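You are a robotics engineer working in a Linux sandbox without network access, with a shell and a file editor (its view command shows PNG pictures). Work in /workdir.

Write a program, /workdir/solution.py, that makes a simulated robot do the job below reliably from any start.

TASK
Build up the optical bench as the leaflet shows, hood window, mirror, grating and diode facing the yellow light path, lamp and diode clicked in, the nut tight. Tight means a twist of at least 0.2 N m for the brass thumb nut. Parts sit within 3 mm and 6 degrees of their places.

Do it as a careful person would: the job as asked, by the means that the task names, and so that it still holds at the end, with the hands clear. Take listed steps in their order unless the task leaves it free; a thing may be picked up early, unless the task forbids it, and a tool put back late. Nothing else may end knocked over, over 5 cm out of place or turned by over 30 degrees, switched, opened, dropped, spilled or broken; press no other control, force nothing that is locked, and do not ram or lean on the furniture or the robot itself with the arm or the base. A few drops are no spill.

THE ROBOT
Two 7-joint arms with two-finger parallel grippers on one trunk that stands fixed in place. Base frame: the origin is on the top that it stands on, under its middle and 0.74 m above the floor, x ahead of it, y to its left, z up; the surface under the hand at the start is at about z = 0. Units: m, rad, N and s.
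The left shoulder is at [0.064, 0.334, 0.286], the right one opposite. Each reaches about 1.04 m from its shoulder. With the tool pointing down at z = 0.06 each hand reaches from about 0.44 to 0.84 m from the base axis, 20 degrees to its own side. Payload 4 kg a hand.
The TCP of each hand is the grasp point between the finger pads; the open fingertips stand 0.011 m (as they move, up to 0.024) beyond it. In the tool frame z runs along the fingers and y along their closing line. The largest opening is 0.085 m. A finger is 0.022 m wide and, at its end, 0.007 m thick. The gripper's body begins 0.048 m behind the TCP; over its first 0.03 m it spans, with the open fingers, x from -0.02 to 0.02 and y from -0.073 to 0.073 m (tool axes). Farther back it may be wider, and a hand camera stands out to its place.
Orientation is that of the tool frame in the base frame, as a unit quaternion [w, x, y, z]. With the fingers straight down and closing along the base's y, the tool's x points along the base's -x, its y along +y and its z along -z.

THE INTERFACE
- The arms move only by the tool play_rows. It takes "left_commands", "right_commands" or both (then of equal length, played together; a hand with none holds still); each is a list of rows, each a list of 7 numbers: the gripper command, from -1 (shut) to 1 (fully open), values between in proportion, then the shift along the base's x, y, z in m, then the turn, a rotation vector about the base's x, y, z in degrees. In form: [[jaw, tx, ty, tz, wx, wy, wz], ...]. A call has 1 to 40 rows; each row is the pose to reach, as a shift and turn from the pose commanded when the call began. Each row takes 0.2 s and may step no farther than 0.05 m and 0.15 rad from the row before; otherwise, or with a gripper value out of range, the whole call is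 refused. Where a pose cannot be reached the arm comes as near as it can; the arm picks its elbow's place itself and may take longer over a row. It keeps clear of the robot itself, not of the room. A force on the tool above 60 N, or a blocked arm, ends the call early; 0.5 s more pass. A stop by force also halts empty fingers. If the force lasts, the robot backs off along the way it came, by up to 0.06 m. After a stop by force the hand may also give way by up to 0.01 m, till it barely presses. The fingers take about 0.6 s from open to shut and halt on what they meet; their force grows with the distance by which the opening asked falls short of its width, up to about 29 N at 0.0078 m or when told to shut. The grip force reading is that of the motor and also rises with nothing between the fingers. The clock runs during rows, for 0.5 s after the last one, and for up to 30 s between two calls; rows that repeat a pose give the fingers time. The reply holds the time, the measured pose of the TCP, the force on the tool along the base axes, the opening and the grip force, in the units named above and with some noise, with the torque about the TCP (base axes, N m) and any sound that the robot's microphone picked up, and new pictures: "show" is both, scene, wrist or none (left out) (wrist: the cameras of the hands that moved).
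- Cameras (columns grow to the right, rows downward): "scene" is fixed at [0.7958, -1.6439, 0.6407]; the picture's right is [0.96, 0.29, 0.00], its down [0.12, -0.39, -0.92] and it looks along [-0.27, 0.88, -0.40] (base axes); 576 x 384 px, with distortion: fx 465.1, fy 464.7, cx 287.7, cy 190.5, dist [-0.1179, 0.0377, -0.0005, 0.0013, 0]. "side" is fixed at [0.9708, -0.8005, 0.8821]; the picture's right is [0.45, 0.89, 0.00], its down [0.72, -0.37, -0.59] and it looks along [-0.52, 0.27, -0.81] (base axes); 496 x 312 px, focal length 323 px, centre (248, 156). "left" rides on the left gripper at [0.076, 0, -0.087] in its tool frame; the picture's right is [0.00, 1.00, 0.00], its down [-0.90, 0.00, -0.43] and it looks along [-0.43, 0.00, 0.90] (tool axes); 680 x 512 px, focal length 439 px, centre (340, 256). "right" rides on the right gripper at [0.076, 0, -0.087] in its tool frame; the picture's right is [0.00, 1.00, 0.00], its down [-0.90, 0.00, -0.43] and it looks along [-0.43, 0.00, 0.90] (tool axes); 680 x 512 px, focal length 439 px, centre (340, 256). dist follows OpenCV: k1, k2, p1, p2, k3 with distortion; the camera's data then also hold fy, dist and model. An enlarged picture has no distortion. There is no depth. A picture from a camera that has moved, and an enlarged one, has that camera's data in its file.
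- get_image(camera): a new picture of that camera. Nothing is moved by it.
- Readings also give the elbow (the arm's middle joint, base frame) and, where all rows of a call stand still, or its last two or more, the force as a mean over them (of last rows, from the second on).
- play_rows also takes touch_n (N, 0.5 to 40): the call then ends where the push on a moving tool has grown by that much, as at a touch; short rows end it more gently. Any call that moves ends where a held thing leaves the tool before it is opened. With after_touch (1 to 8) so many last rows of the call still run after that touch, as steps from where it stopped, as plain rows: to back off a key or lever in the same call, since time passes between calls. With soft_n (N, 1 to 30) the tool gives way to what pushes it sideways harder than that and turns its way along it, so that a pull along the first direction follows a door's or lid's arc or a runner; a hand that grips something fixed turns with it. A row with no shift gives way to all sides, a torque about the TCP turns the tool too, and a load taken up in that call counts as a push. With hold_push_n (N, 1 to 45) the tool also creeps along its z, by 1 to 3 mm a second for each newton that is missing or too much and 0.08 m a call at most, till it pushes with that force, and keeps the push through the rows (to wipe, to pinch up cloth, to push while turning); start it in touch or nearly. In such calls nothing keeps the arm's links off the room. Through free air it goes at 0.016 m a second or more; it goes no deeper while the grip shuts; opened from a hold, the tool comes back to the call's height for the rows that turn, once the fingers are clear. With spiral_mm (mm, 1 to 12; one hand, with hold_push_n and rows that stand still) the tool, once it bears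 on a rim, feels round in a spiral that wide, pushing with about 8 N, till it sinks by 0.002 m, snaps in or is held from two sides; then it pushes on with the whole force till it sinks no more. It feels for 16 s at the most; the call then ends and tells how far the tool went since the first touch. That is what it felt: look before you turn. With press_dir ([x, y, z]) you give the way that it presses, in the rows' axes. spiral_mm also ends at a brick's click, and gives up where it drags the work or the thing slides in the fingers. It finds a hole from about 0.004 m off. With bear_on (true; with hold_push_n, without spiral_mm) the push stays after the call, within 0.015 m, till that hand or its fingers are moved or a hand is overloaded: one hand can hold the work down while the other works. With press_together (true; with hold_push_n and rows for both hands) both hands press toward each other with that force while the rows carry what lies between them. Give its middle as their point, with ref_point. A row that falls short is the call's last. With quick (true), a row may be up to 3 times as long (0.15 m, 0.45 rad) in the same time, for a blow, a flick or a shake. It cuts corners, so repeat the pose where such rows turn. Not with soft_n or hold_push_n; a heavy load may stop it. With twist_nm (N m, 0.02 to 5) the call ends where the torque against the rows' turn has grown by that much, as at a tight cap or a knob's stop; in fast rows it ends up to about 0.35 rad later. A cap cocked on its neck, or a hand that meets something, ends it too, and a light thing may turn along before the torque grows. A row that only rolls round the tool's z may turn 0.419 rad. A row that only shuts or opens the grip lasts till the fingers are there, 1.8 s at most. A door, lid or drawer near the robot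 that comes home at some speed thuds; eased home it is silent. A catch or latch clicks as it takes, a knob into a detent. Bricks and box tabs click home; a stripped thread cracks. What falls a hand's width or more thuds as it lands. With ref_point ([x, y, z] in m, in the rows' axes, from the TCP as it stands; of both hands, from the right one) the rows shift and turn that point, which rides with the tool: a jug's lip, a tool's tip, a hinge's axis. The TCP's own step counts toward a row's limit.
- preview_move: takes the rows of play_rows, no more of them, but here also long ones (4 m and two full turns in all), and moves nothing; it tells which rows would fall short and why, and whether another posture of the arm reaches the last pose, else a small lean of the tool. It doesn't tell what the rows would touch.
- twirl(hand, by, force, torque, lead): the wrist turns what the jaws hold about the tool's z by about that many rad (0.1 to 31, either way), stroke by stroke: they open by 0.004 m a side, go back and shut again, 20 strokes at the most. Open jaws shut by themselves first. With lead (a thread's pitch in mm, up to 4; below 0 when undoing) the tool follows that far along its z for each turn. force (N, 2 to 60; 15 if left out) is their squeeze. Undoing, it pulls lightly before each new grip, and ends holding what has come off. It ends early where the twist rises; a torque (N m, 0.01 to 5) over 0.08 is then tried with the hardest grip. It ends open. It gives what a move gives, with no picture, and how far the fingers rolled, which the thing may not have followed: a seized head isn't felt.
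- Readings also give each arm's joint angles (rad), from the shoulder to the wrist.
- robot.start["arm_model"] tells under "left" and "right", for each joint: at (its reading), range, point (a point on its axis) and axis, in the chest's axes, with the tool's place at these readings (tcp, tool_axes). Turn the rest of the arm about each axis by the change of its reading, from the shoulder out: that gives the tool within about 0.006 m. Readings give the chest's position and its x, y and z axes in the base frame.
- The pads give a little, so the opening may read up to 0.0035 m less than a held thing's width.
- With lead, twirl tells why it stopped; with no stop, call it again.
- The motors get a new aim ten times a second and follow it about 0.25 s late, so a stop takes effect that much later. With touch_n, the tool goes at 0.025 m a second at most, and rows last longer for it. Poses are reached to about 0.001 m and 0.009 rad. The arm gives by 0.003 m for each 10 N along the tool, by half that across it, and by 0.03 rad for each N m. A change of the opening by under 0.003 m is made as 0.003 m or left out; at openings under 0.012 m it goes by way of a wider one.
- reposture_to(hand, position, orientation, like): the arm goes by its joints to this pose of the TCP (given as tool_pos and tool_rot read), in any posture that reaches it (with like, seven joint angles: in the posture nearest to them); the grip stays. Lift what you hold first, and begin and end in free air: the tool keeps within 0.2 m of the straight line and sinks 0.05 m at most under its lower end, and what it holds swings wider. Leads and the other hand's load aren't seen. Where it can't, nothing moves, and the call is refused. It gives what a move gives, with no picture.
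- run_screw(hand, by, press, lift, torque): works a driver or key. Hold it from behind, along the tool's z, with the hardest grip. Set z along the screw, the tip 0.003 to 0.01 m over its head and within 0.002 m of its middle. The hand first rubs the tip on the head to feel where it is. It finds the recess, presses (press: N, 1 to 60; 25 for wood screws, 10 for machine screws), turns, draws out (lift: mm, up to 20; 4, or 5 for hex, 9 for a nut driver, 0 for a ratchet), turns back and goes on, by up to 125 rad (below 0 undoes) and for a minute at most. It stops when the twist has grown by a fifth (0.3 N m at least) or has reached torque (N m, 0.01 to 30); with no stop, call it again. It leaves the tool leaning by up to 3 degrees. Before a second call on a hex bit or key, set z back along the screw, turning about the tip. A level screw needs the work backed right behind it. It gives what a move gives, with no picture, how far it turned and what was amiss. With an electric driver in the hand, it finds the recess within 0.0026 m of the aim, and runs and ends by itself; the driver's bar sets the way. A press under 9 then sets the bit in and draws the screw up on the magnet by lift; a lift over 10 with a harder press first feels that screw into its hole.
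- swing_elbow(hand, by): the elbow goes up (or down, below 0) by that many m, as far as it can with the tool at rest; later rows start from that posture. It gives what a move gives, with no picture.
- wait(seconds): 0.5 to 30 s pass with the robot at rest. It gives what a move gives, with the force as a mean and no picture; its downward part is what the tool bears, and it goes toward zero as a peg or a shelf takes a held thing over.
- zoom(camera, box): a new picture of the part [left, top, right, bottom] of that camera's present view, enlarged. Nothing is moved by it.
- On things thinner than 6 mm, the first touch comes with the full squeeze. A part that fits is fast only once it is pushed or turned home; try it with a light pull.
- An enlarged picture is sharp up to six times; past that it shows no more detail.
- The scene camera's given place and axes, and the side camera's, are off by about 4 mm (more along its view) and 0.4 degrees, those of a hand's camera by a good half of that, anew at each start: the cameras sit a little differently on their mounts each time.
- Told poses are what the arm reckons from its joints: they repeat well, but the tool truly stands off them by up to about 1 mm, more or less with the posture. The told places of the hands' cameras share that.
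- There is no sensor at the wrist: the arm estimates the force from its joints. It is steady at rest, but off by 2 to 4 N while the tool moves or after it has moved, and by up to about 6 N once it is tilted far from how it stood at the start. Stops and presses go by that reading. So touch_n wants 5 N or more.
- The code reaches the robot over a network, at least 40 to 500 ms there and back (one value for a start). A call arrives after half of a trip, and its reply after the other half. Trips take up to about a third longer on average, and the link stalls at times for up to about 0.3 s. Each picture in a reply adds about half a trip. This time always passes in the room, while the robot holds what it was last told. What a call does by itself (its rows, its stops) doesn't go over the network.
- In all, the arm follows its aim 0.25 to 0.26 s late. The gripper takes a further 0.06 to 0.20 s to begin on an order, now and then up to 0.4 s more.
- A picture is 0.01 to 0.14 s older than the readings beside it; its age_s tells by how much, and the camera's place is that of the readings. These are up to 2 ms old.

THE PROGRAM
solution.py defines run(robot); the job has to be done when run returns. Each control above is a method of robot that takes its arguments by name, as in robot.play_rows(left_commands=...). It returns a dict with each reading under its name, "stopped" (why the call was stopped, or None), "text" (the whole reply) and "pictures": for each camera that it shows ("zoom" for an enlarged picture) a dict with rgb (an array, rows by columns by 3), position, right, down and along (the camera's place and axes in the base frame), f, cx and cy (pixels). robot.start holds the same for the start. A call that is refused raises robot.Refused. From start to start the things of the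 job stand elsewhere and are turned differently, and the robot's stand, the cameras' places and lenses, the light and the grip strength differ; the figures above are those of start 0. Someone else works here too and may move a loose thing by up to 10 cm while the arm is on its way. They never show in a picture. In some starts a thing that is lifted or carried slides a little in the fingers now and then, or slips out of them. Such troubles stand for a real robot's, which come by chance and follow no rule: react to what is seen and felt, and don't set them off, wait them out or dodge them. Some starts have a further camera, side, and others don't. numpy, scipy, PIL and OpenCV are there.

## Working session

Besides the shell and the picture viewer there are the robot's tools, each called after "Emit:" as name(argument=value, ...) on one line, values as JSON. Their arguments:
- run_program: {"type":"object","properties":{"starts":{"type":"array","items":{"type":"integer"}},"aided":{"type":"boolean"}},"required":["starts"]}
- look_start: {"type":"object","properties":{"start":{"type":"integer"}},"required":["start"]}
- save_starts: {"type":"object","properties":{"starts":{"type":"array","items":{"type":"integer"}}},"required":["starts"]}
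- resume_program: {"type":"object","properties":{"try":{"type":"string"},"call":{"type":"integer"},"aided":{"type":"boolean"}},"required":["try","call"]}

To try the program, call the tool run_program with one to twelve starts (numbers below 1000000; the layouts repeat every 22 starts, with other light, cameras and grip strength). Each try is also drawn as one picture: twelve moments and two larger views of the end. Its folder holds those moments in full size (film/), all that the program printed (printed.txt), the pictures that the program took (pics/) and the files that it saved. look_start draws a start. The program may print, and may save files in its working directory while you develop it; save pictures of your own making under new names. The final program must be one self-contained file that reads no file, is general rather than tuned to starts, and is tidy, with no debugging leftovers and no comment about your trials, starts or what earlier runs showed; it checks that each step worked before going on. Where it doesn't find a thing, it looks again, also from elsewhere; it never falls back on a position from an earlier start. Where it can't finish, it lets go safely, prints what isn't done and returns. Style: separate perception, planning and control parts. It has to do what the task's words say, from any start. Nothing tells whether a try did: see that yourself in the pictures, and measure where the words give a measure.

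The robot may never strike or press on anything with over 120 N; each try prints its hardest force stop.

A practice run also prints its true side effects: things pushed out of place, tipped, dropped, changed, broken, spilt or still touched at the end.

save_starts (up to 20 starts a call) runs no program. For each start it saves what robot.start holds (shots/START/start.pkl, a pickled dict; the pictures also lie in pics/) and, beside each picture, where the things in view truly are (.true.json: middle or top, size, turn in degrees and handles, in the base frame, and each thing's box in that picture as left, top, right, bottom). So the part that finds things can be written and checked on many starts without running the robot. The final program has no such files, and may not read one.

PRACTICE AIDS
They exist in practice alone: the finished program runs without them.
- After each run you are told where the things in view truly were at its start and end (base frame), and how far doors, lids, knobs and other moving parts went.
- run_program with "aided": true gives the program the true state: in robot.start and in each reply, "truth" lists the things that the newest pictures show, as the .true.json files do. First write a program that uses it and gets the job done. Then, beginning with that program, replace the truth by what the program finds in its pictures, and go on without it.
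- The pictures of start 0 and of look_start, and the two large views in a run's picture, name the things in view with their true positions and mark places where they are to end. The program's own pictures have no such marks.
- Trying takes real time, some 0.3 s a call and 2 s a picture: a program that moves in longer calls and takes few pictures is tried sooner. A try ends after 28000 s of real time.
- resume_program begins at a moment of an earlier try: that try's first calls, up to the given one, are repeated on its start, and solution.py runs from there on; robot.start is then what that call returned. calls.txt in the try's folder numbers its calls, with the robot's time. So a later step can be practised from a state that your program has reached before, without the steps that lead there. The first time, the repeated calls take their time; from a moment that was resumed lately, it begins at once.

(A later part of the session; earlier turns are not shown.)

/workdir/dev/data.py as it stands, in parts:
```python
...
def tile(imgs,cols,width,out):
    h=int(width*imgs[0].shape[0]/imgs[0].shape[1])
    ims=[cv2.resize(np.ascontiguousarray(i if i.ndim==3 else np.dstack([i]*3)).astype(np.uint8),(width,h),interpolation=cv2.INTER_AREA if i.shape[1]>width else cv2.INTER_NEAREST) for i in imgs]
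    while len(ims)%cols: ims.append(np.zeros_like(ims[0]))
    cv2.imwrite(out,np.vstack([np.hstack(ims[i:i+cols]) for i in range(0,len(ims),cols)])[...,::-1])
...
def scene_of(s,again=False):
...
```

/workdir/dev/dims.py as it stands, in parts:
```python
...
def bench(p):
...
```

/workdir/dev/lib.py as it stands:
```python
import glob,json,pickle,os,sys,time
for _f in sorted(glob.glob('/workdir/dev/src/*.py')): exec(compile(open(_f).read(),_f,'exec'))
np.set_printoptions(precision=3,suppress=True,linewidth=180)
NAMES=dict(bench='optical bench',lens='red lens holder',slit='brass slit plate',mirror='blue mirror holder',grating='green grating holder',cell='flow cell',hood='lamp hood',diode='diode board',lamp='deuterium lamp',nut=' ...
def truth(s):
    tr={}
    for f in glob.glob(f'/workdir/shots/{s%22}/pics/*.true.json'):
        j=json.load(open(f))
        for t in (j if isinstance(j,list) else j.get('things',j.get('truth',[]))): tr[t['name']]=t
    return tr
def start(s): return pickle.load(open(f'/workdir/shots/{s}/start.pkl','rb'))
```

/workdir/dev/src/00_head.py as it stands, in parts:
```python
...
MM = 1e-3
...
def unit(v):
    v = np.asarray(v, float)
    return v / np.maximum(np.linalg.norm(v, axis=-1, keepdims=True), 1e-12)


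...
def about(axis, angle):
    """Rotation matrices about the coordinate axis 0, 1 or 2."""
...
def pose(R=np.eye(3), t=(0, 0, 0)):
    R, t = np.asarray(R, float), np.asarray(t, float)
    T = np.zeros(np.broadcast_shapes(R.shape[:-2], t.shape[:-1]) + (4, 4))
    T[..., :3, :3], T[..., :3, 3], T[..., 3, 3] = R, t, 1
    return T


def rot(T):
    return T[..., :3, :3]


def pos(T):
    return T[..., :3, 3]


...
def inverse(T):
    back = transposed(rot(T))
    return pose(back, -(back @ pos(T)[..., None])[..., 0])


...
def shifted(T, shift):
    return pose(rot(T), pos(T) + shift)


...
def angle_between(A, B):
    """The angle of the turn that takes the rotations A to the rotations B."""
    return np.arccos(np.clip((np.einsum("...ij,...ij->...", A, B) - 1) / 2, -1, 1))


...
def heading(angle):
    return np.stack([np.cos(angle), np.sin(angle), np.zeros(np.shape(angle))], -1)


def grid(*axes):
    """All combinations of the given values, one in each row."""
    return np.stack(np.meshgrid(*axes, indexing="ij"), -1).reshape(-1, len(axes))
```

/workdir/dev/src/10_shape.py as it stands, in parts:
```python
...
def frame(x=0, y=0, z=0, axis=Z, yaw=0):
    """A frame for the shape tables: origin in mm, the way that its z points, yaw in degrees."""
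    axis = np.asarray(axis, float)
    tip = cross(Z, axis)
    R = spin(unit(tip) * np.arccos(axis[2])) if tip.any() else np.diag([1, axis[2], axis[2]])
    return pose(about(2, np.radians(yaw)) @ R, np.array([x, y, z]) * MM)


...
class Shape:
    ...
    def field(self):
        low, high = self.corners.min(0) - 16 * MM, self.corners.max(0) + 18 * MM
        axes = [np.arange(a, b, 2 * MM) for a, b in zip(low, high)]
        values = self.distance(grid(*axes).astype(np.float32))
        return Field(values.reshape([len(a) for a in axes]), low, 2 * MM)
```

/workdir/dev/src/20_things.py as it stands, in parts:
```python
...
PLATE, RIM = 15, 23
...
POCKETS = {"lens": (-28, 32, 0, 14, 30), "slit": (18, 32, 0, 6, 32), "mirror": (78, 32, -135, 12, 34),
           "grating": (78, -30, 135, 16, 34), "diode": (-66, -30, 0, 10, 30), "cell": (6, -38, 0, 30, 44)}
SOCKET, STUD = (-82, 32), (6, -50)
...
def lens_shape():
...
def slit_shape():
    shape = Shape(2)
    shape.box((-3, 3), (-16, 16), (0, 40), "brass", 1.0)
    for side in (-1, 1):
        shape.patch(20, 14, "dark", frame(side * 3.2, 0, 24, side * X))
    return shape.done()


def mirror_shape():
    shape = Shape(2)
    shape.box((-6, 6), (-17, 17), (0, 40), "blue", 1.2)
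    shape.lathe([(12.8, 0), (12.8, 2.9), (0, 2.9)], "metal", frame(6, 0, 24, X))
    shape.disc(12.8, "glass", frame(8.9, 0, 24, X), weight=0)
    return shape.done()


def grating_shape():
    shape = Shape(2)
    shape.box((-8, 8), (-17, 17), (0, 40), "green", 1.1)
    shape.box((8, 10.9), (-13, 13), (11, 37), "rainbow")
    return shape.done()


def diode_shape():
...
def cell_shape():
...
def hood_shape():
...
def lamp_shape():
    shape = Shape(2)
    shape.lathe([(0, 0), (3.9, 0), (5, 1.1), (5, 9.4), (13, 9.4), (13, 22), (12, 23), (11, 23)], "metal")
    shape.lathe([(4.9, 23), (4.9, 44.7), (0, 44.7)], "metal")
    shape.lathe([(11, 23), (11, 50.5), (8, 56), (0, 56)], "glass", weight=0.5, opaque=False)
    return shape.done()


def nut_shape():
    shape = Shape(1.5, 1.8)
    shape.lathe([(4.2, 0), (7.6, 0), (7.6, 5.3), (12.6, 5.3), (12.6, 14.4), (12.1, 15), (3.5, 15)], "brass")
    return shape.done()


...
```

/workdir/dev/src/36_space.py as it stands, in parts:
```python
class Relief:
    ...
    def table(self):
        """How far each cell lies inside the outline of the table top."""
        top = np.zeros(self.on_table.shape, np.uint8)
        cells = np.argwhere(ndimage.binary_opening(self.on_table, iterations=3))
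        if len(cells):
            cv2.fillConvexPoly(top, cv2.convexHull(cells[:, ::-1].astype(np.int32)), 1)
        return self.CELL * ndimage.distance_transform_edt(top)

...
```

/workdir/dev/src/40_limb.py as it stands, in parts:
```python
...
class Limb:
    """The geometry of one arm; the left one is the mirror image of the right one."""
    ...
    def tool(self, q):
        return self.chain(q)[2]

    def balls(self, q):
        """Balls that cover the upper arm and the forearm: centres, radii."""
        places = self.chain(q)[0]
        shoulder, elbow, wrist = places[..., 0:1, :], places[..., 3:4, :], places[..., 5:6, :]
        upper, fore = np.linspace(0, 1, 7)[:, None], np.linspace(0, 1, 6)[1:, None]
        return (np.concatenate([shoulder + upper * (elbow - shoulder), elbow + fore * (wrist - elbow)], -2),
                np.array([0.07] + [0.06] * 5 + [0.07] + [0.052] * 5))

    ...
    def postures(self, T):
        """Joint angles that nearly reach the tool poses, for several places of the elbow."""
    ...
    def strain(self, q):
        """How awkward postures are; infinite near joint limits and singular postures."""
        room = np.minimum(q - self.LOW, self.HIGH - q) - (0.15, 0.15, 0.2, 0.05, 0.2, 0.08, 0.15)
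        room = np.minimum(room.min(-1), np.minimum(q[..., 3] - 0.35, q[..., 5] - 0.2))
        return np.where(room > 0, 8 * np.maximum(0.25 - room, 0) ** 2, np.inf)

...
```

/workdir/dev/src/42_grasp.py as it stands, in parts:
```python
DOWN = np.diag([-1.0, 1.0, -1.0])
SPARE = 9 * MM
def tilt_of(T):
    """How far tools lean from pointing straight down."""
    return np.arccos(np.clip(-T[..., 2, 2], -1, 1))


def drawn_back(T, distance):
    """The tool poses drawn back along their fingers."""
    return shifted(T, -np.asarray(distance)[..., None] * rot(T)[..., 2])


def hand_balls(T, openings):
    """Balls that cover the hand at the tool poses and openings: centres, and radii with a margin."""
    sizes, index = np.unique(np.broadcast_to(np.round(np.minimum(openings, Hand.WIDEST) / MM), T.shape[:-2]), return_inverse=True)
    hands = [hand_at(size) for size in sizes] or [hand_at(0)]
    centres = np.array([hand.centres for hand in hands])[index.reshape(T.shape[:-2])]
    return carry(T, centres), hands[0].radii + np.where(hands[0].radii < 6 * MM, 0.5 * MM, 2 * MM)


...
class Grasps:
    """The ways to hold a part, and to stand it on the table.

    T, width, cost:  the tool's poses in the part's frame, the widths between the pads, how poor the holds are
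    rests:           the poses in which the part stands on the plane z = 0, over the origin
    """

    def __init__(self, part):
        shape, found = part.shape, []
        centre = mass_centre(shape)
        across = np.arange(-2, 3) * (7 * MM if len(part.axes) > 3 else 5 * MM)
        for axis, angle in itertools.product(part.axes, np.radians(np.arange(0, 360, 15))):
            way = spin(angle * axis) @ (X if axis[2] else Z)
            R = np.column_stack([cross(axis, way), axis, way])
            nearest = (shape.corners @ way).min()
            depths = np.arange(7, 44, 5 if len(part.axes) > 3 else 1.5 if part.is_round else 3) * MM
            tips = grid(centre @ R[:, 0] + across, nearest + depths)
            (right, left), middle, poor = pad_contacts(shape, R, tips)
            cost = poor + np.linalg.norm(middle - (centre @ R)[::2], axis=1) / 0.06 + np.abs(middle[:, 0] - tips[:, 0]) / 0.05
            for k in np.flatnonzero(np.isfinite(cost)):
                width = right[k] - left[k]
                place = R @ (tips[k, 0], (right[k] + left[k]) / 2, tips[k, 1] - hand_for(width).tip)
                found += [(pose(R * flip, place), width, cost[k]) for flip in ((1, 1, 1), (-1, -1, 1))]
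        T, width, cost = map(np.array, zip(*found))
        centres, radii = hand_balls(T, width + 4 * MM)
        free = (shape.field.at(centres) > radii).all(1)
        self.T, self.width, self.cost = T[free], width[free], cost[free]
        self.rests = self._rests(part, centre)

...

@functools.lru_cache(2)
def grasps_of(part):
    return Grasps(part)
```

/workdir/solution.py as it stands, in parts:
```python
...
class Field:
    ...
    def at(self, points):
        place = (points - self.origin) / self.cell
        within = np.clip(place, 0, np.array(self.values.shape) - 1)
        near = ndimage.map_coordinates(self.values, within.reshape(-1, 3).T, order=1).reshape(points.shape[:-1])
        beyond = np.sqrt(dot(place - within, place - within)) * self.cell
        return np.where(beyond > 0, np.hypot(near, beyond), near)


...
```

```bash
cd /workdir && python3 - <<'E'
p='/workdir/dev/src/42_grasp.py'; s=open(p).read()
a=s.index('        self.rests = self._rests'); b=s.index('@functools.lru_cache(2)')
s=s[:a]+'\n\n'+s[b:]
s=s.replace('''    """The ways to hold a part, and to stand it on the table.

    T, width, cost:  the tool's poses in the part's frame, the widths between the pads, how poor the holds are
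    rests:           the poses in which the part stands on the plane z = 0, over the origin
    """
''','''    """The ways to hold a part: the tool's poses in its frame, the widths between the pads, how poor the holds are."""
''')
s=s.replace('free = (shape.field.at(centres) > radii).all(1)','free = (shape.field.at(centres) > radii).all(1) & (cost < cost.min() + 6)')
open(p,'w').write(s)
E
cat > dev/src/22_parts.py <<'E'


class Part:
    """A part of the job.

    labels:  the labels of the pixels that give it away
    enough:  the merit from which a fit of its shape counts
    seat:    its pose in the bench's frame
    entry:   how far above the seat it first meets the bench or another part, in mm
    twins:   how many turns about its z leave it the same
    axes:    the lines along which the fingers may close on it
    downs:   the directions in its frame that point down where it stands steadily on the table
    """

    def __init__(self, name, shape, labels, enough, seat, entry, twins=1, axes=(X, Y, Z), downs=(-Z, X, -X, Y, -Y)):
        self.name, self.shape, self.labels, self.enough = name, shape, labels, enough
        self.seat, self.entry, self.axes = seat, entry * MM, axes
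        self.twins = pose(about(2, np.arange(twins) * 2 * np.pi / twins))
        self.is_round = twins > 2
        turns = [rot(frame(axis=-unit(down))).T for down in downs]
        self.rests = np.array([pose(R, -(R @ shape.middle) * (1, 1, 0) - (shape.corners @ R[2]).min() * Z) for R in turns])


def pocket_seat(name):
    x, y, yaw = POCKETS[name][:3]
    return frame(x, y, PLATE, yaw=yaw)


METAL = ("grey", "dark", "copper", "floor")
# In the order of the leaflet's steps.
PARTS = LAMP, HOOD, LENS, SLIT, MIRROR, GRATING, DIODE, CELL, NUT = (
    Part("lamp", lamp_shape(), METAL, 0.24, frame(*SOCKET, PLATE + 0.6), 10, 24, [Y], [(1, 0, 0.07)]),
    Part("hood", hood_shape(), METAL, 0.35, frame(*SOCKET, PLATE), 56, 1, heading(np.radians(np.arange(0, 180, 15))),
         [-Z, (0.52, 0.85, -0.07), (0.52, -0.85, -0.07)]),
    Part("lens", lens_shape(), ("red",), 0.5, pocket_seat("lens"), 8, 2),
    Part("slit", slit_shape(), ("brass",), 0.45, pocket_seat("slit"), 8, 2),
    Part("mirror", mirror_shape(), ("blue",), 0.5, pocket_seat("mirror"), 8),
    Part("grating", grating_shape(), ("green",), 0.55, pocket_seat("grating"), 8),
    Part("diode", diode_shape(), ("green",), 0.55, pocket_seat("diode"), 8, downs=[-Z, (-1, 0, 0.11), Y, -Y]),
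    Part("cell", cell_shape(), METAL, 0.38, pocket_seat("cell"), 47, downs=[-Z, X, -X, -Y]),
    Part("nut", nut_shape(), ("brass",), 0.42, frame(*STUD, 49), 13, 24, [Y, Z], [-Z, X]))
E
cat > dev/src/44_plan.py <<'E'


HOVER, LIFT = 70 * MM, 45 * MM
STEEPEST = np.radians(64)
REGRASP = 3.0


def lean_cost(T, weight):
    tilt = tilt_of(T)
    return np.where(tilt < STEEPEST, weight * (tilt / np.radians(45)) ** 2, np.inf)


def gap_cost(gaps, least):
    return np.where(gaps > least, np.clip(1 - gaps / (3 * MM), 0, None) ** 2, np.inf)


def level_spin(part, T):
    """A round part's pose, turned about its axis so that its y is level."""
    if part.is_round and abs(T[2, 2]) < 0.999:
        return T @ pose(about(2, np.arctan2(-T[2, 1], -T[2, 0])))
    return T


def cheapest(costs, exact, batch=96):
    """The index and value of the least sum of costs and exact(indices), which is never below zero."""
    order, best = np.argsort(costs), (None, np.inf)
    for start in range(0, np.isfinite(costs).sum(), batch):
        index = order[start:start + batch]
        if costs[index[0]] >= best[1] - 0.05:
            break
        sums = costs[index] + exact(index)
        if sums.min() < best[1]:
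            best = index[sums.argmin()], sums.min()
    return best


class Planner:
    """Chooses grasps, places, views and routes for the working arm."""

    def __init__(self, scene, limb, idle_balls):
        self.scene, self.limb = scene, limb
        heights = np.arange(0, 0.9, 0.05)
        uprights = np.vstack([grid([x], [y], heights[heights < top]) for x, y, top in ((0, 0, 0.9), (0.06, 0.33, 0.3), (0.06, -0.33, 0.3))])
        self.fixed = np.vstack([idle_balls[0], uprights]), np.append(idle_balls[1], np.full(len(uprights), 0.068))

    # ---- clearance and reach

    def _gaps(self, centres, radii, but=None):
        """The least gap of each group of balls to the things on the table and to the rest of the robot."""
        large = radii > 15 * MM
        apart = np.linalg.norm(centres[..., large, None, :] - self.fixed[0], axis=-1) - self.fixed[1] - radii[large, None]
        return np.minimum(self.scene.gaps(centres, radii, but).min(-1), apart.min((-1, -2), initial=1))

    def hand_gaps(self, T, openings, but=None):
        return self._gaps(*hand_balls(T, openings), but)

    def arm_gaps(self, q):
        centres, radii = self.limb.balls(q)
        return self._gaps(centres[..., 3:, :], radii[3:])

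    def reach_cost(self, T):
        """How awkward it is for the arm to reach the tool poses."""
        q = self.limb.postures(T)
        costs = self.limb.strain(q) + 0.8 * Limb.SWIVELS ** 2
        best = np.take_along_axis(q, costs.argmin(-1)[..., None, None], -2)[..., 0, :]
        return costs.min(-1) + 0.1 * np.isinf(costs).sum(-1) + gap_cost(self.arm_gaps(best) / 8, 0.5 * MM)

    def work_cost(self, part, T, widths, rise, least):
        """The cost of working at the tool poses: the open hand comes or goes along its fingers, the full one upright."""
        costs = np.zeros(len(T))
        for back, up in ((0, 0), (HOVER, 0), (0, rise), (0.012, 0), (0.03, 0), (0, 0.012), (0, 0.03)):
            fit_ = np.flatnonzero(np.isfinite(costs))
            there = shifted(drawn_back(T[fit_], back), up * Z)
            gaps = self.hand_gaps(there, widths[fit_] + SPARE * (up == 0), part)
            costs[fit_] = np.maximum(costs[fit_], gap_cost(gaps, least))
        for there in (T, drawn_back(T, HOVER), shifted(T, rise * Z)):
            fit_ = np.flatnonzero(np.isfinite(costs))
            costs[fit_] += self.reach_cost(there[fit_]) / 2
        return costs

    # ---- grasps and places

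    @staticmethod
    def bare_costs(part, grips, widths):
        """For each of the part's rests, the cost of having the grips on it on a bare table, and its best twin."""
        twins = part.twins[::1 if len(grips) == 1 else len(part.twins) if part.is_round else 1]
        T = part.rests[:, None, None] @ twins[:, None] @ grips
        costs = lean_cost(T, 0.6)
        fit_ = np.isfinite(costs)
        centres, radii = hand_balls(T[fit_], np.broadcast_to(widths, costs.shape)[fit_])
        costs[fit_] += gap_cost((centres[..., 2] - radii).min(-1), 0.0 if len(grips) == 1 else 1.0 * MM)
        return costs.min(1), twins[costs.argmin(1)]

    def seat_costs(self, part, grips, widths, least):
        """The cost of seating the part with each of the grips, and the part's pose for it."""
        twins = part.twins[::1 if len(grips) == 1 or not part.is_round else 2]
        seats = self.scene.bench @ part.seat @ twins
        T = seats[:, None] @ grips
        costs = lean_cost(T, 3.0 if part is NUT else 1.0)
        if part is NUT:
            costs[:, np.abs(grips[:, 2, 1]) > 0.3] = np.inf
        fit_ = np.isfinite(costs)
        costs[fit_] += self.work_cost(part, T[fit_], np.broadcast_to(widths, costs.shape)[fit_], part.entry + 0.02, least)
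        return costs.min(0), seats[costs.argmin(0)]

    def prospects(self, part, least):
        """For each grasp of a part, the cost of all that follows it; and for each rest, of all that follows that."""
        grasps = grasps_of(part)
        bare, _ = self.bare_costs(part, grasps.T, grasps.width)
        seat = np.full(len(grasps.T), np.inf)
        tilt = np.round(np.degrees(tilt_of(grasps.T)) / 15)
        for group in (tilt == k for k in range(5)):
            index = np.flatnonzero(group)
            index = index[np.argsort(grasps.cost[index])[:60 if part.is_round else 700]]
            seat[index] = self.seat_costs(part, grasps.T[index], grasps.width[index], least)[0]
        onward = seat
        for _ in range(4):
            values = (bare + grasps.cost + onward).min(1) + REGRASP
            onward = np.minimum(seat, (bare + values[:, None]).min(0))
        return onward, values

    def choose_grasp(self, part, onward, tool, least):
        """The best way to pick up a part from the tool's present pose: its tool pose, its width and its cost."""
        grasps = grasps_of(part)
        T = (level_spin(part, self.scene.poses[part]) @ part.twins[:, None] @ grasps.T).reshape(-1, 4, 4)
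        widths = np.tile(grasps.width, len(part.twins))
        costs = np.tile(grasps.cost + onward, len(part.twins)) + lean_cost(T, 0.6)
        away = angle_between(rot(T), rot(tool)) + 8 * np.linalg.norm(pos(drawn_back(T, HOVER)) - pos(tool), axis=1)
        costs += 0.04 * away + 0.3 * (away > 0.25)
        best, cost = cheapest(costs, lambda k: self.work_cost(part, T[k], widths[k], LIFT, least))
        return (None, 0, cost) if best is None else (T[best], widths[best], cost)
E
cat > /tmp/t10.py <<'E'
exec(open('/workdir/dev/data.py').read())
def parked(side,s):
    st=start(s); o='left' if side=='right' else 'right'; L=Limb(o); way=(np.array(st[o+'_tool_pos'])-L.shoulder)*L.mirror
    q=np.array([np.arctan2(way[1],way[0]),-0.1,0,1.05,0,1.75,0]); c,r=L.balls(q); c2,r2=hand_balls(L.tool(q),.085); k=r2>.015
    return np.vstack([c,c2[k]]),np.append(r,r2[k])
if __name__=='__main__':
  for s in map(int,sys.argv[1:]):
    side,cam,vs,sc=scene_of(s); P=Planner(sc,Limb(side),parked(side,s)); tool=pose(DOWN,pos(sc.bench)+.3*Z); print(s,end=' ')
    for part in PARTS:
        t=time.time(); grasps_of(part); t0=time.time(); on,val=P.prospects(part,.5*MM); t1=time.time(); T,w,c=P.choose_grasp(part,on,tool,.5*MM)
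        if T is None: print(part.name[:4],'NONE(%.1f)'%on.min(),end='|')
        else:
            g=inverse(level_spin(part,sc.poses[part]))@T; sc_=P.seat_costs(part,g[None],w,0)[0][0]
            print('%s %.1f w%.0f t%.0f>%s'%(part.name[:4],c,w*1e3,np.degrees(tilt_of(T)),'%.0f'%np.degrees(tilt_of(g)) if np.isfinite(sc_) else 'R'),end='|')
        if s==0: print('[%.1f %.1f %.1f]'%(t0-t,t1-t0,time.time()-t1),end='')
        sc.poses[part]=sc.bench@part.seat
    print(flush=True)
E
export OMP_NUM_THREADS=1 OPENBLAS_NUM_THREADS=1; time (python3 /tmp/t10.py 0 1 2 3 4 5 6 7 8 > /tmp/o1 & python3 /tmp/t10.py 9 10 11 12 13 14 15 16 17 > /tmp/o2; wait); cat /tmp/o1 /tmp/o2
```

```text
0 lamp 4.0 w26 t35>60|[0.1 3.2 0.1]hood 1.5 w45 t15>15|[0.4 1.5 0.2]lens 2.0 w30 t30>30|[0.3 1.4 0.3]slit 1.0 w6 t0>0|[0.2 1.6 0.1]mirr 0.9 w34 t0>0|[0.2 0.6 0.1]grat 0.9 w34 t0>0|[0.2 0.8 0.1]diod NONE(0.0)|[0.2 0.3 0.0]cell 3.0 w30 t30>30|[0.2 0.6 0.2]nut 2.2 w25 t9>0|[0.3 0.7 0.2]
1 lamp 7.7 w26 t4>R|hood 6.4 w45 t12>R|lens 1.7 w14 t15>15|slit 0.9 w6 t0>0|mirr 9.6 w34 t0>R|grat 1.1 w34 t15>15|diod NONE(0.0)|cell 3.5 w53 t30>30|nut 2.4 w25 t15>15|
2 lamp 7.6 w26 t15>R|hood 6.5 w45 t32>R|lens 1.0 w30 t0>0|slit 0.9 w6 t0>0|mirr 3.1 w12 t30>30|grat 0.9 w34 t16>0|diod NONE(0.0)|cell NONE(0.0)|nut 11.9 w25 t37>R|
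3 lamp 7.9 w26 t10>R|hood 1.5 w45 t15>15|lens 1.0 w30 t0>0|slit 1.1 w6 t15>15|mirr 0.9 w34 t0>0|grat 0.9 w34 t0>0|diod NONE(0.0)|cell 1.1 w30 t15>15|nut NONE(0.0)|
4 lamp 4.1 w26 t47>45|hood 8.5 w40 t45>R|lens 1.2 w30 t0>0|slit 1.1 w6 t14>15|mirr 1.9 w34 t30>30|grat 0.9 w34 t0>0|diod NONE(0.0)|cell 0.9 w30 t3>0|nut 1.5 w25 t0>0|
5 lamp 5.5 w26 t30>60|hood NONE(0.0)|lens 6.6 w30 t0>R|slit 1.1 w6 t15>15|mirr 1.0 w34 t16>0|grat 5.9 w34 t30>R|diod NONE(0.0)|cell 7.3 w53 t35>R|nut 6.0 w25 t18>15|
6 lamp 7.6 w26 t12>R|hood 1.1 w45 t0>0|lens 1.3 w30 t15>15|slit 1.0 w6 t0>0|mirr 1.0 w34 t0>0|grat 6.8 w34 t30>R|diod NONE(0.0)|cell 0.9 w30 t0>0|nut 6.2 w25 t23>30|
7 lamp 7.9 w26 t33>R|hood 6.7 w45 t4>R|lens 7.4 w40 t15>R|slit 0.9 w6 t0>0|mirr 1.0 w34 t0>0|grat 0.9 w34 t0>0|diod NONE(0.0)|cell 5.9 w53 t45>R|nut 7.6 w25 t27>60|
8 lamp 7.6 w26 t12>R|hood 1.4 w45 t15>15|lens 2.3 w14 t30>30|slit 1.0 w6 t0>0|mirr NONE(0.0)|grat 0.8 w34 t0>0|diod NONE(0.0)|cell 0.9 w30 t0>0|nut 2.4 w25 t15>15|
9 lamp 4.1 w26 t33>60|hood 1.3 w45 t1>0|lens 0.9 w30 t0>0|slit 0.9 w6 t0>0|mirr 1.4 w34 t15>15|grat 0.9 w34 t0>0|diod 12.6 w44 t27>R|cell 1.8 w53 t30>30|nut 8.1 w25 t31>30|
10 lamp 7.6 w26 t14>R|hood 1.5 w45 t0>0|lens 1.0 w30 t0>0|slit 0.9 w6 t0>0|mirr 1.4 w34 t15>15|grat 6.6 w34 t15>R|diod 9.1 w44 t38>R|cell NONE(0.0)|nut 5.4 w25 t12>45|
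11 lamp 4.3 w26 t45>45|hood 1.5 w45 t15>15|lens 1.0 w30 t0>0|slit 1.1 w6 t15>15|mirr 1.4 w34 t15>15|grat 1.2 w34 t0>0|diod NONE(0.0)|cell 1.0 w30 t0>0|nut 6.0 w25 t19>15|
12 lamp 7.7 w26 t0>R|hood NONE(0.0)|lens 1.1 w30 t15>15|slit 1.0 w6 t0>0|mirr 1.0 w34 t0>0|grat 1.3 w34 t15>0|diod 9.3 w44 t32>R|cell 1.2 w30 t0>0|nut 6.3 w25 t30>30|
13 lamp 7.6 w26 t0>R|hood 8.1 w40 t37>R|lens 0.9 w30 t0>0|slit 0.9 w32 t0>0|mirr 1.0 w34 t0>0|grat 1.7 w34 t0>0|diod NONE(0.0)|cell 1.2 w30 t15>15|nut 6.1 w25 t18>15|
14 lamp 4.2 w26 t30>60|hood 1.5 w45 t15>15|lens 1.0 w30 t0>0|slit 0.9 w6 t2>0|mirr 1.7 w34 t15>15|grat 6.1 w34 t1>R|diod NONE(0.0)|cell 1.5 w30 t15>15|nut 1.6 w25 t0>0|
15 lamp 7.9 w26 t21>R|hood 11.1 w40 t30>R|lens 2.5 w14 t15>15|slit 1.8 w6 t15>15|mirr 1.2 w34 t15>15|grat 6.4 w34 t1>R|diod NONE(1.7)|cell 2.2 w53 t30>30|nut NONE(2.0)|
16 lamp 4.9 w26 t26>60|hood 1.1 w45 t0>0|lens 0.9 w30 t0>0|slit 0.9 w6 t1>0|mirr 1.3 w34 t15>15|grat 1.7 w34 t30>30|diod NONE(0.0)|cell 1.2 w30 t3>15|nut 1.8 w25 t0>0|
17 lamp 7.6 w26 t14>R|hood 1.7 w45 t15>15|lens 1.0 w30 t0>0|slit 1.0 w6 t0>0|mirr 0.9 w34 t0>0|grat 0.8 w34 t0>0|diod NONE(0.0)|cell 1.4 w30 t15>15|nut 1.5 w25 t0>0|
real	2m2.311s
user	3m53.096s
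sys	0m5.661s
```

```bash
cd /workdir; ls; ls dev dev/src; wc -l dev/src/*.py; cat dev/build.py; cat dev/src/00_head.py dev/src/10_shape.py
```

```text
dev
pics
runs
shots
solution.py
start0
dev:
build.py
cal
data.py
dims.py
fitbench.py
fitdims.py
fitparts.py
init.pkl
initparts.py
lib.py
mont.py
mounts.pkl
old_view.py
ortho.py
src
x1.py
x2.py
x3.py
x4.py
x5.py
xkin.py
xlib.py

dev/src:
00_head.py
10_shape.py
20_things.py
22_parts.py
30_view.py
32_bench.py
34_search.py
36_space.py
38_scene.py
40_limb.py
42_grasp.py
44_plan.py
50_arm.py
  118 dev/src/00_head.py
  213 dev/src/10_shape.py
  187 dev/src/20_things.py
   41 dev/src/22_parts.py
  277 dev/src/30_view.py
   70 dev/src/32_bench.py
  180 dev/src/34_search.py
   69 dev/src/36_space.py
   51 dev/src/38_scene.py
   93 dev/src/40_limb.py
   81 dev/src/42_grasp.py
  131 dev/src/44_plan.py
   69 dev/src/50_arm.py
 1580 total
import glob,sys
src=''.join(open(f).read() for f in sorted(glob.glob('/workdir/dev/src/*.py')))
extra=''.join('\n\n'+open(f).read() for f in sys.argv[1:])
open('/workdir/solution.py','w').write(src+extra)
"""Builds up the optical bench as its leaflet shows.

The file has five parts: geometry helpers, the shapes of the things, perception
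(pictures to poses and an obstacle map), planning (postures, views, grasps and
regrasps) and control (arm motions and the steps of the job).  Lengths are in
metres, except in the shape tables, which are in millimetres.  A pose is a 4 x 4
matrix; most functions also take stacks of them.
"""
import functools
import itertools

import cv2
import numpy as np
from scipy import ndimage, sparse
from scipy.spatial import ConvexHull
from scipy.spatial.transform import Rotation

MM = 1e-3
X, Y, Z = np.eye(3)


# ======================================================================================
# Geometry
# ======================================================================================

def unit(v):
    v = np.asarray(v, float)
    return v / np.maximum(np.linalg.norm(v, axis=-1, keepdims=True), 1e-12)


def dot(a, b):
    return np.einsum("...i,...i->...", a, b)


def cross(a, b):
    return np.stack([a[..., 1] * b[..., 2] - a[..., 2] * b[..., 1],
                     a[..., 2] * b[..., 0] - a[..., 0] * b[..., 2],
                     a[..., 0] * b[..., 1] - a[..., 1] * b[..., 0]], -1)


def about(axis, angle):
    """Rotation matrices about the coordinate axis 0, 1 or 2."""
    c, s = np.cos(angle), np.sin(angle)
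    i, j = (axis + 1) % 3, (axis + 2) % 3
    R = np.zeros(np.shape(angle) + (3, 3))
    R[..., axis, axis] = 1
    R[..., i, i], R[..., j, j], R[..., i, j], R[..., j, i] = c, c, -s, s
    return R


def spin(vector):
    """Rotation matrices of rotation vectors."""
    vector = np.asarray(vector, float)
    return Rotation.from_rotvec(vector.reshape(-1, 3)).as_matrix().reshape(vector.shape + (3,))


def spin_of(R):
    """Rotation vectors of rotation matrices."""
    return Rotation.from_matrix(R.reshape(-1, 3, 3)).as_rotvec().reshape(R.shape[:-1])


def pose(R=np.eye(3), t=(0, 0, 0)):
    R, t = np.asarray(R, float), np.asarray(t, float)
    T = np.zeros(np.broadcast_shapes(R.shape[:-2], t.shape[:-1]) + (4, 4))
    T[..., :3, :3], T[..., :3, 3], T[..., 3, 3] = R, t, 1
    return T


def rot(T):
    return T[..., :3, :3]


def pos(T):
    return T[..., :3, 3]


def transposed(R):
    return np.swapaxes(R, -1, -2)


def inverse(T):
    back = transposed(rot(T))
    return pose(back, -(back @ pos(T)[..., None])[..., 0])


def carry(T, points):
    """The points (n x 3) of a frame as they lie when that frame is at the poses T."""
    return points @ transposed(rot(T)) + pos(T)[..., None, :]


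def shifted(T, shift):
    return pose(rot(T), pos(T) + shift)


def turned(T, vector, centre):
    """The poses T turned by rotation vectors about a point."""
    R = spin(vector)
    return pose(R @ rot(T), (R @ (pos(T) - centre)[..., None])[..., 0] + centre)


def angle_between(A, B):
    """The angle of the turn that takes the rotations A to the rotations B."""
    return np.arccos(np.clip((np.einsum("...ij,...ij->...", A, B) - 1) / 2, -1, 1))


def blend(A, B, share):
    """Poses on the straight way from A to B."""
    share = np.asarray(share, float)[..., None]
    return pose(spin(share * spin_of(rot(B) @ rot(A).T)) @ rot(A), pos(A) + share * (pos(B) - pos(A)))


def heading(angle):
    return np.stack([np.cos(angle), np.sin(angle), np.zeros(np.shape(angle))], -1)


def grid(*axes):
    """All combinations of the given values, one in each row."""
    return np.stack(np.meshgrid(*axes, indexing="ij"), -1).reshape(-1, len(axes))


# ======================================================================================
# Shapes
# ======================================================================================

LABELS = ("table", "floor", "tan", "dark", "grey", "red", "blue", "green", "brass", "copper", "other")
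GROUND = ("table", "tan")
# How well each kind of surface goes with each label of a pixel.
SURFACES = {
    "tan":     (-1.0, -0.3, 1.0, -0.2, -0.3, -0.5, -0.5, -0.5, -0.5, -0.2, -0.2),
    "dark":    (-1.0, -0.2, -1.0, 1.0, 0.3, -0.5, -0.5, -0.5, -0.4, -0.3, 0.0),
    "metal":   (-0.6, -0.3, -0.6, 0.3, 0.8, -0.8, -0.8, -0.8, -0.8, -0.2, 0.0),
    "mirroring": (0.2, 0.1, 0.2, 0.2, 0.4, 0.0, 0.0, 0.0, 0.0, 0.0, 0.1),
    "hole":    (0.0, 0.3, 0.0, 1.0, 0.1, -0.3, -0.3, -0.3, -0.3, 0.0, 0.0),
    "red":     (-1.0, -0.5, -1.0, -0.2, -0.4, 1.0, -0.5, -0.5, -0.4, 0.0, -0.1),
    "blue":    (-1.0, -0.5, -1.0, -0.2, -0.4, -0.5, 1.0, -0.5, -0.5, -0.5, -0.1),
    "green":   (-1.0, -0.5, -1.0, -0.2, -0.4, -0.5, -0.5, 1.0, -0.5, -0.5, -0.1),
    "brass":   (-1.0, -0.3, -0.8, -0.2, -0.4, -0.4, -0.5, -0.5, 1.0, 0.2, 0.0),
    "copper":  (-1.0, 0.8, 0.0, 0.0, -0.2, 0.5, -0.5, -0.5, 0.5, 2.0, 0.0),
    "glass":   (-0.1, 0.0, -0.1, 0.3, 0.4, -0.3, -0.3, -0.3, -0.3, 0.0, 0.2),
    "rainbow": (-0.5, 0.3, -0.3, 0.3, 0.3, 1.2, 1.2, 0.1, 1.2, 0.8, 0.8)}
COLOURS, AGREEMENT = tuple(SURFACES), np.array(list(SURFACES.values()), np.float32)


def frame(x=0, y=0, z=0, axis=Z, yaw=0):
    """A frame for the shape tables: origin in mm, the way that its z points, yaw in degrees."""
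    axis = np.asarray(axis, float)
    tip = cross(Z, axis)
    R = spin(unit(tip) * np.arccos(axis[2])) if tip.any() else np.diag([1, axis[2], axis[2]])
    return pose(about(2, np.radians(yaw)) @ R, np.array([x, y, z]) * MM)


class Solid:
    """A box or a cylinder along z, given by its middle frame and its half sizes."""

    def __init__(self, T, half, is_round, opaque=True):
        self.T, self.half, self.is_round, self.opaque = T, np.asarray(half, float), is_round, opaque
        rim = heading(np.arange(24) * np.pi / 12)
        self.corners = carry(T, self.half * (np.vstack([rim - Z, rim + Z]) if is_round else grid(*[(-1, 1)] * 3)))

    def distance(self, points):
        """Signed distance of points from the surface."""
        local = np.abs((points - pos(self.T)) @ rot(self.T))
        if self.is_round:
            gap = np.stack([np.hypot(local[..., 0], local[..., 1]), local[..., 2]], -1) - self.half[1:]
        else:
            gap = local - self.half
        return np.linalg.norm(np.maximum(gap, 0), axis=-1) + np.minimum(gap.max(-1), 0)

    def blocks(self, points, ways, shrink):
        """Whether the rays from the points pass through the solid, made smaller by shrink."""
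        o, d = (points - pos(self.T)) @ rot(self.T), ways @ rot(self.T)
        half = np.maximum(self.half - shrink, 0.3 * self.half)
        near, far = 0.0, np.inf
        for k in (2,) if self.is_round else (0, 1, 2):
            rate = 1 / np.where(np.abs(d[..., k]) < 1e-9, 1e-9, d[..., k])
            middle, reach = -o[..., k] * rate, half[k] * np.abs(rate)
            near, far = np.maximum(near, middle - reach), np.minimum(far, middle + reach)
        if self.is_round:
            a = d[..., 0] ** 2 + d[..., 1] ** 2 + 1e-12
            middle = -(o[..., 0] * d[..., 0] + o[..., 1] * d[..., 1]) / a
            square = middle ** 2 - (o[..., 0] ** 2 + o[..., 1] ** 2 - half[0] ** 2) / a
            reach = np.where(square > 0, np.sqrt(np.abs(square)), -1)
            near, far = np.maximum(near, middle - reach), np.minimum(far, middle + reach)
        return near < far


class Field:
    """Distances from a body, tabled on a grid."""

    def __init__(self, values, origin, cell):
        self.values, self.origin, self.cell = values.astype(np.float32), origin, cell

    def at(self, points):
        place = (points - self.origin) / self.cell
        within = np.clip(place, 0, np.array(self.values.shape) - 1)
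        near = ndimage.map_coordinates(self.values, within.reshape(-1, 3).T, order=1).reshape(points.shape[:-1])
        beyond = np.sqrt(dot(place - within, place - within)) * self.cell
        return np.where(beyond > 0, np.hypot(near, beyond), near)


class Shape:
    """A rigid thing, as solids, coloured surface samples and samples of the edges that pictures show.

    An edge sample has a middle, a tangent, the normals of its two faces and the radius by which it
    is rounded.  The outline of a cylinder is an edge with no faces.
    """

    def __init__(self, edge_step=4.0, skin_step=2.5):
        self.edge_step, self.skin_step = edge_step, skin_step
        self.solids, self._edges, self._skin, self._paint = [], [], [], []
        self.middle, self.reach = np.zeros(3), np.inf

    def _add_edges(self, T, middle, tangent, first, second, radius, length, weight):
        n = len(middle)
        ways = [np.broadcast_to(v, (n, 3)) @ rot(T).T for v in (tangent, first, second)]
        self._edges.append(np.column_stack(
            [carry(T, middle * MM), *ways, np.tile([radius * MM, length * MM, weight], (n, 1))]))

    def _add_skin(self, T, points, normals, area, colour):
        n = len(points)
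        self._skin.append(np.column_stack(
            [carry(T, points * MM), np.broadcast_to(normals, (n, 3)) @ rot(T).T,
             np.broadcast_to(area, n) * MM * MM, np.full(n, COLOURS.index(colour))]))

    @staticmethod
    def _spread(length, step, least=1):
        n = max(least, int(length / step + 0.61))
        return (np.arange(n) + 0.5) / n

    def line(self, a, b, first=Z, second=Z, radius=0.0, at=frame(), weight=1.0):
        a, b = np.asarray(a, float), np.asarray(b, float)
        length = np.linalg.norm(b - a)
        share = self._spread(length, self.edge_step)
        self._add_edges(at, a + share[:, None] * (b - a), unit(b - a), first, second, radius,
                        length / len(share), weight)

    def circle(self, r, h=0.0, first=(0, 1), second=(0, 1), at=frame(), weight=1.0):
        """A round edge; the normals of its faces are given as (outward, upward)."""
        out = heading(2 * np.pi * self._spread(2 * np.pi * r, self.edge_step, 10))
        self._add_edges(at, r * out + h * Z, cross(Z, out), first[0] * out + first[1] * Z,
                        second[0] * out + second[1] * Z, 0.0, 2 * np.pi * r / len(out), weight)

    def box(self, x, y, z, colour, radius=0.0, at=frame(), weight=1.0):
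        """A box; the radius of its edges may be given for each of their three directions."""
        low, high = np.array([x, y, z], float).T
        half, axes = (high - low) / 2, np.eye(3)
        T = at @ frame(*(low + high) / 2)
        self.solids.append(Solid(T, half * MM, False))
        for k, radius in enumerate(np.broadcast_to(radius, 3)):
            i, j = (k + 1) % 3, (k + 2) % 3
            for si, sj in itertools.product((-1, 1), repeat=2):
                corner = si * (half[i] - radius) * axes[i] + sj * (half[j] - radius) * axes[j]
                reach = (half[k] - radius) * axes[k]
                if weight:
                    self.line(corner - reach, corner + reach, si * axes[i], sj * axes[j], radius, T, weight)
            uv = grid(*[2 * self._spread(2 * half[m], self.skin_step) - 1 for m in (i, j)])
            face = uv[:, :1] * half[i] * axes[i] + uv[:, 1:] * half[j] * axes[j]
            for side in (-1, 1):
                self._add_skin(T, face + side * half[k] * axes[k], side * axes[k],
                               4 * half[i] * half[j] / len(uv), colour)

    def lathe(self, profile, colour, at=frame(), weight=1.0, opaque=True):
        """A turned body; the profile (radius, height) runs out along its bottom, up, and in along its top."""
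        profile = np.array(profile, float)
        runs = np.diff(profile, axis=0)
        normals = unit(runs[:, ::-1] * [1, -1])
        for k, (r, h) in enumerate(profile):
            if r > 0 and weight:
                self.circle(r, h, normals[max(k - 1, 0)], normals[min(k, len(runs) - 1)], at, weight)
        for (r, h), run, normal in zip(profile, runs, normals):
            length = np.linalg.norm(run)
            shares = self._spread(length, self.skin_step)
            for share in shares:
                ring = r + share * run[0]
                out = heading(2 * np.pi * self._spread(2 * np.pi * ring, self.skin_step, 4))
                self._add_skin(at, ring * out + (h + share * run[1]) * Z, normal[0] * out + normal[1] * Z,
                               2 * np.pi * ring * length / len(shares) / len(out), colour)
            if run[1] > 0:
                width = r + min(run[0], 0) if abs(run[0]) < 2 else r + run[0] / 2
                self.solids.append(Solid(at @ frame(z=h + run[1] / 2), np.array([width, width, run[1] / 2]) * MM,
                                         True, opaque))
            if run[1] > 0 and run[0] == 0 and weight:
                self.line(h * Z, (h + run[1]) * Z, 0 * Z, 0 * Z, r, at, weight)
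                self.line((h + run[1]) * Z, h * Z, 0 * Z, 0 * Z, r, at, weight)

    def disc(self, r, colour, at, weight=1.0):
        """A round spot on a face."""
        self.circle(r, at=at, weight=weight)
        self._paint.append((Solid(at, np.array([r, r, 0.7]) * MM, True), colour))

    def patch(self, u, v, colour, at, weight=1.0):
        """A rectangular spot on a face, u by v in size."""
        corners = np.array([[-u, -v, 0], [u, -v, 0], [u, v, 0], [-u, v, 0]]) / 2
        for k in range(4 if weight else 0):
            self.line(corners[k - 1], corners[k], at=at, weight=weight)
        self._paint.append((Solid(at, np.array([u / 2, v / 2, 0.7]) * MM, False), colour))

    def done(self):
        """Drops the samples that lie inside and gathers the rest in arrays."""
        edges, skin = np.vstack(self._edges or [np.zeros((0, 15))]), np.vstack(self._skin)
        skin = skin[self.distance(skin[:, :3] + 0.3 * MM * skin[:, 3:6]) > 0]
        for spot, colour in self._paint:
            skin[spot.distance(skin[:, :3]) < 0, 7] = COLOURS.index(colour)
        self.points, self.normals, self.areas, self.colours = skin[:, :3], skin[:, 3:6], skin[:, 6], skin[:, 7].astype(int)
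        self.edge, self.tangent, self.first, self.second = (edges[:, k:k + 3] for k in (0, 3, 6, 9))
        self.radius, self.length, self.weight = edges[:, 12:].T
        self.outward = unit(self.first + self.second)
        self.is_outline = ~self.outward.any(1)
        corners = np.vstack([solid.corners for solid in self.solids])
        self.corners = corners[ConvexHull(corners).vertices]
        self.middle = (self.corners.min(0) + self.corners.max(0)) / 2
        self.reach = np.linalg.norm(self.corners - self.middle, axis=1).max()
        self.order = np.random.default_rng(0).permutation(len(skin))
        return self

    def distance(self, points):
        return functools.reduce(np.minimum, (s.distance(points) for s in self.solids))

    def hides(self, points, ways, shrink=0.45 * MM):
        hidden = np.zeros(points.shape[:-1], bool)
        for solid in self.solids:
            if solid.opaque:
                hidden |= solid.blocks(points, ways, shrink)
        return hidden

    def field(self):
        low, high = self.corners.min(0) - 16 * MM, self.corners.max(0) + 18 * MM
        axes = [np.arange(a, b, 2 * MM) for a, b in zip(low, high)]
        values = self.distance(grid(*axes).astype(np.float32))
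        return Field(values.reshape([len(a) for a in axes]), low, 2 * MM)
```

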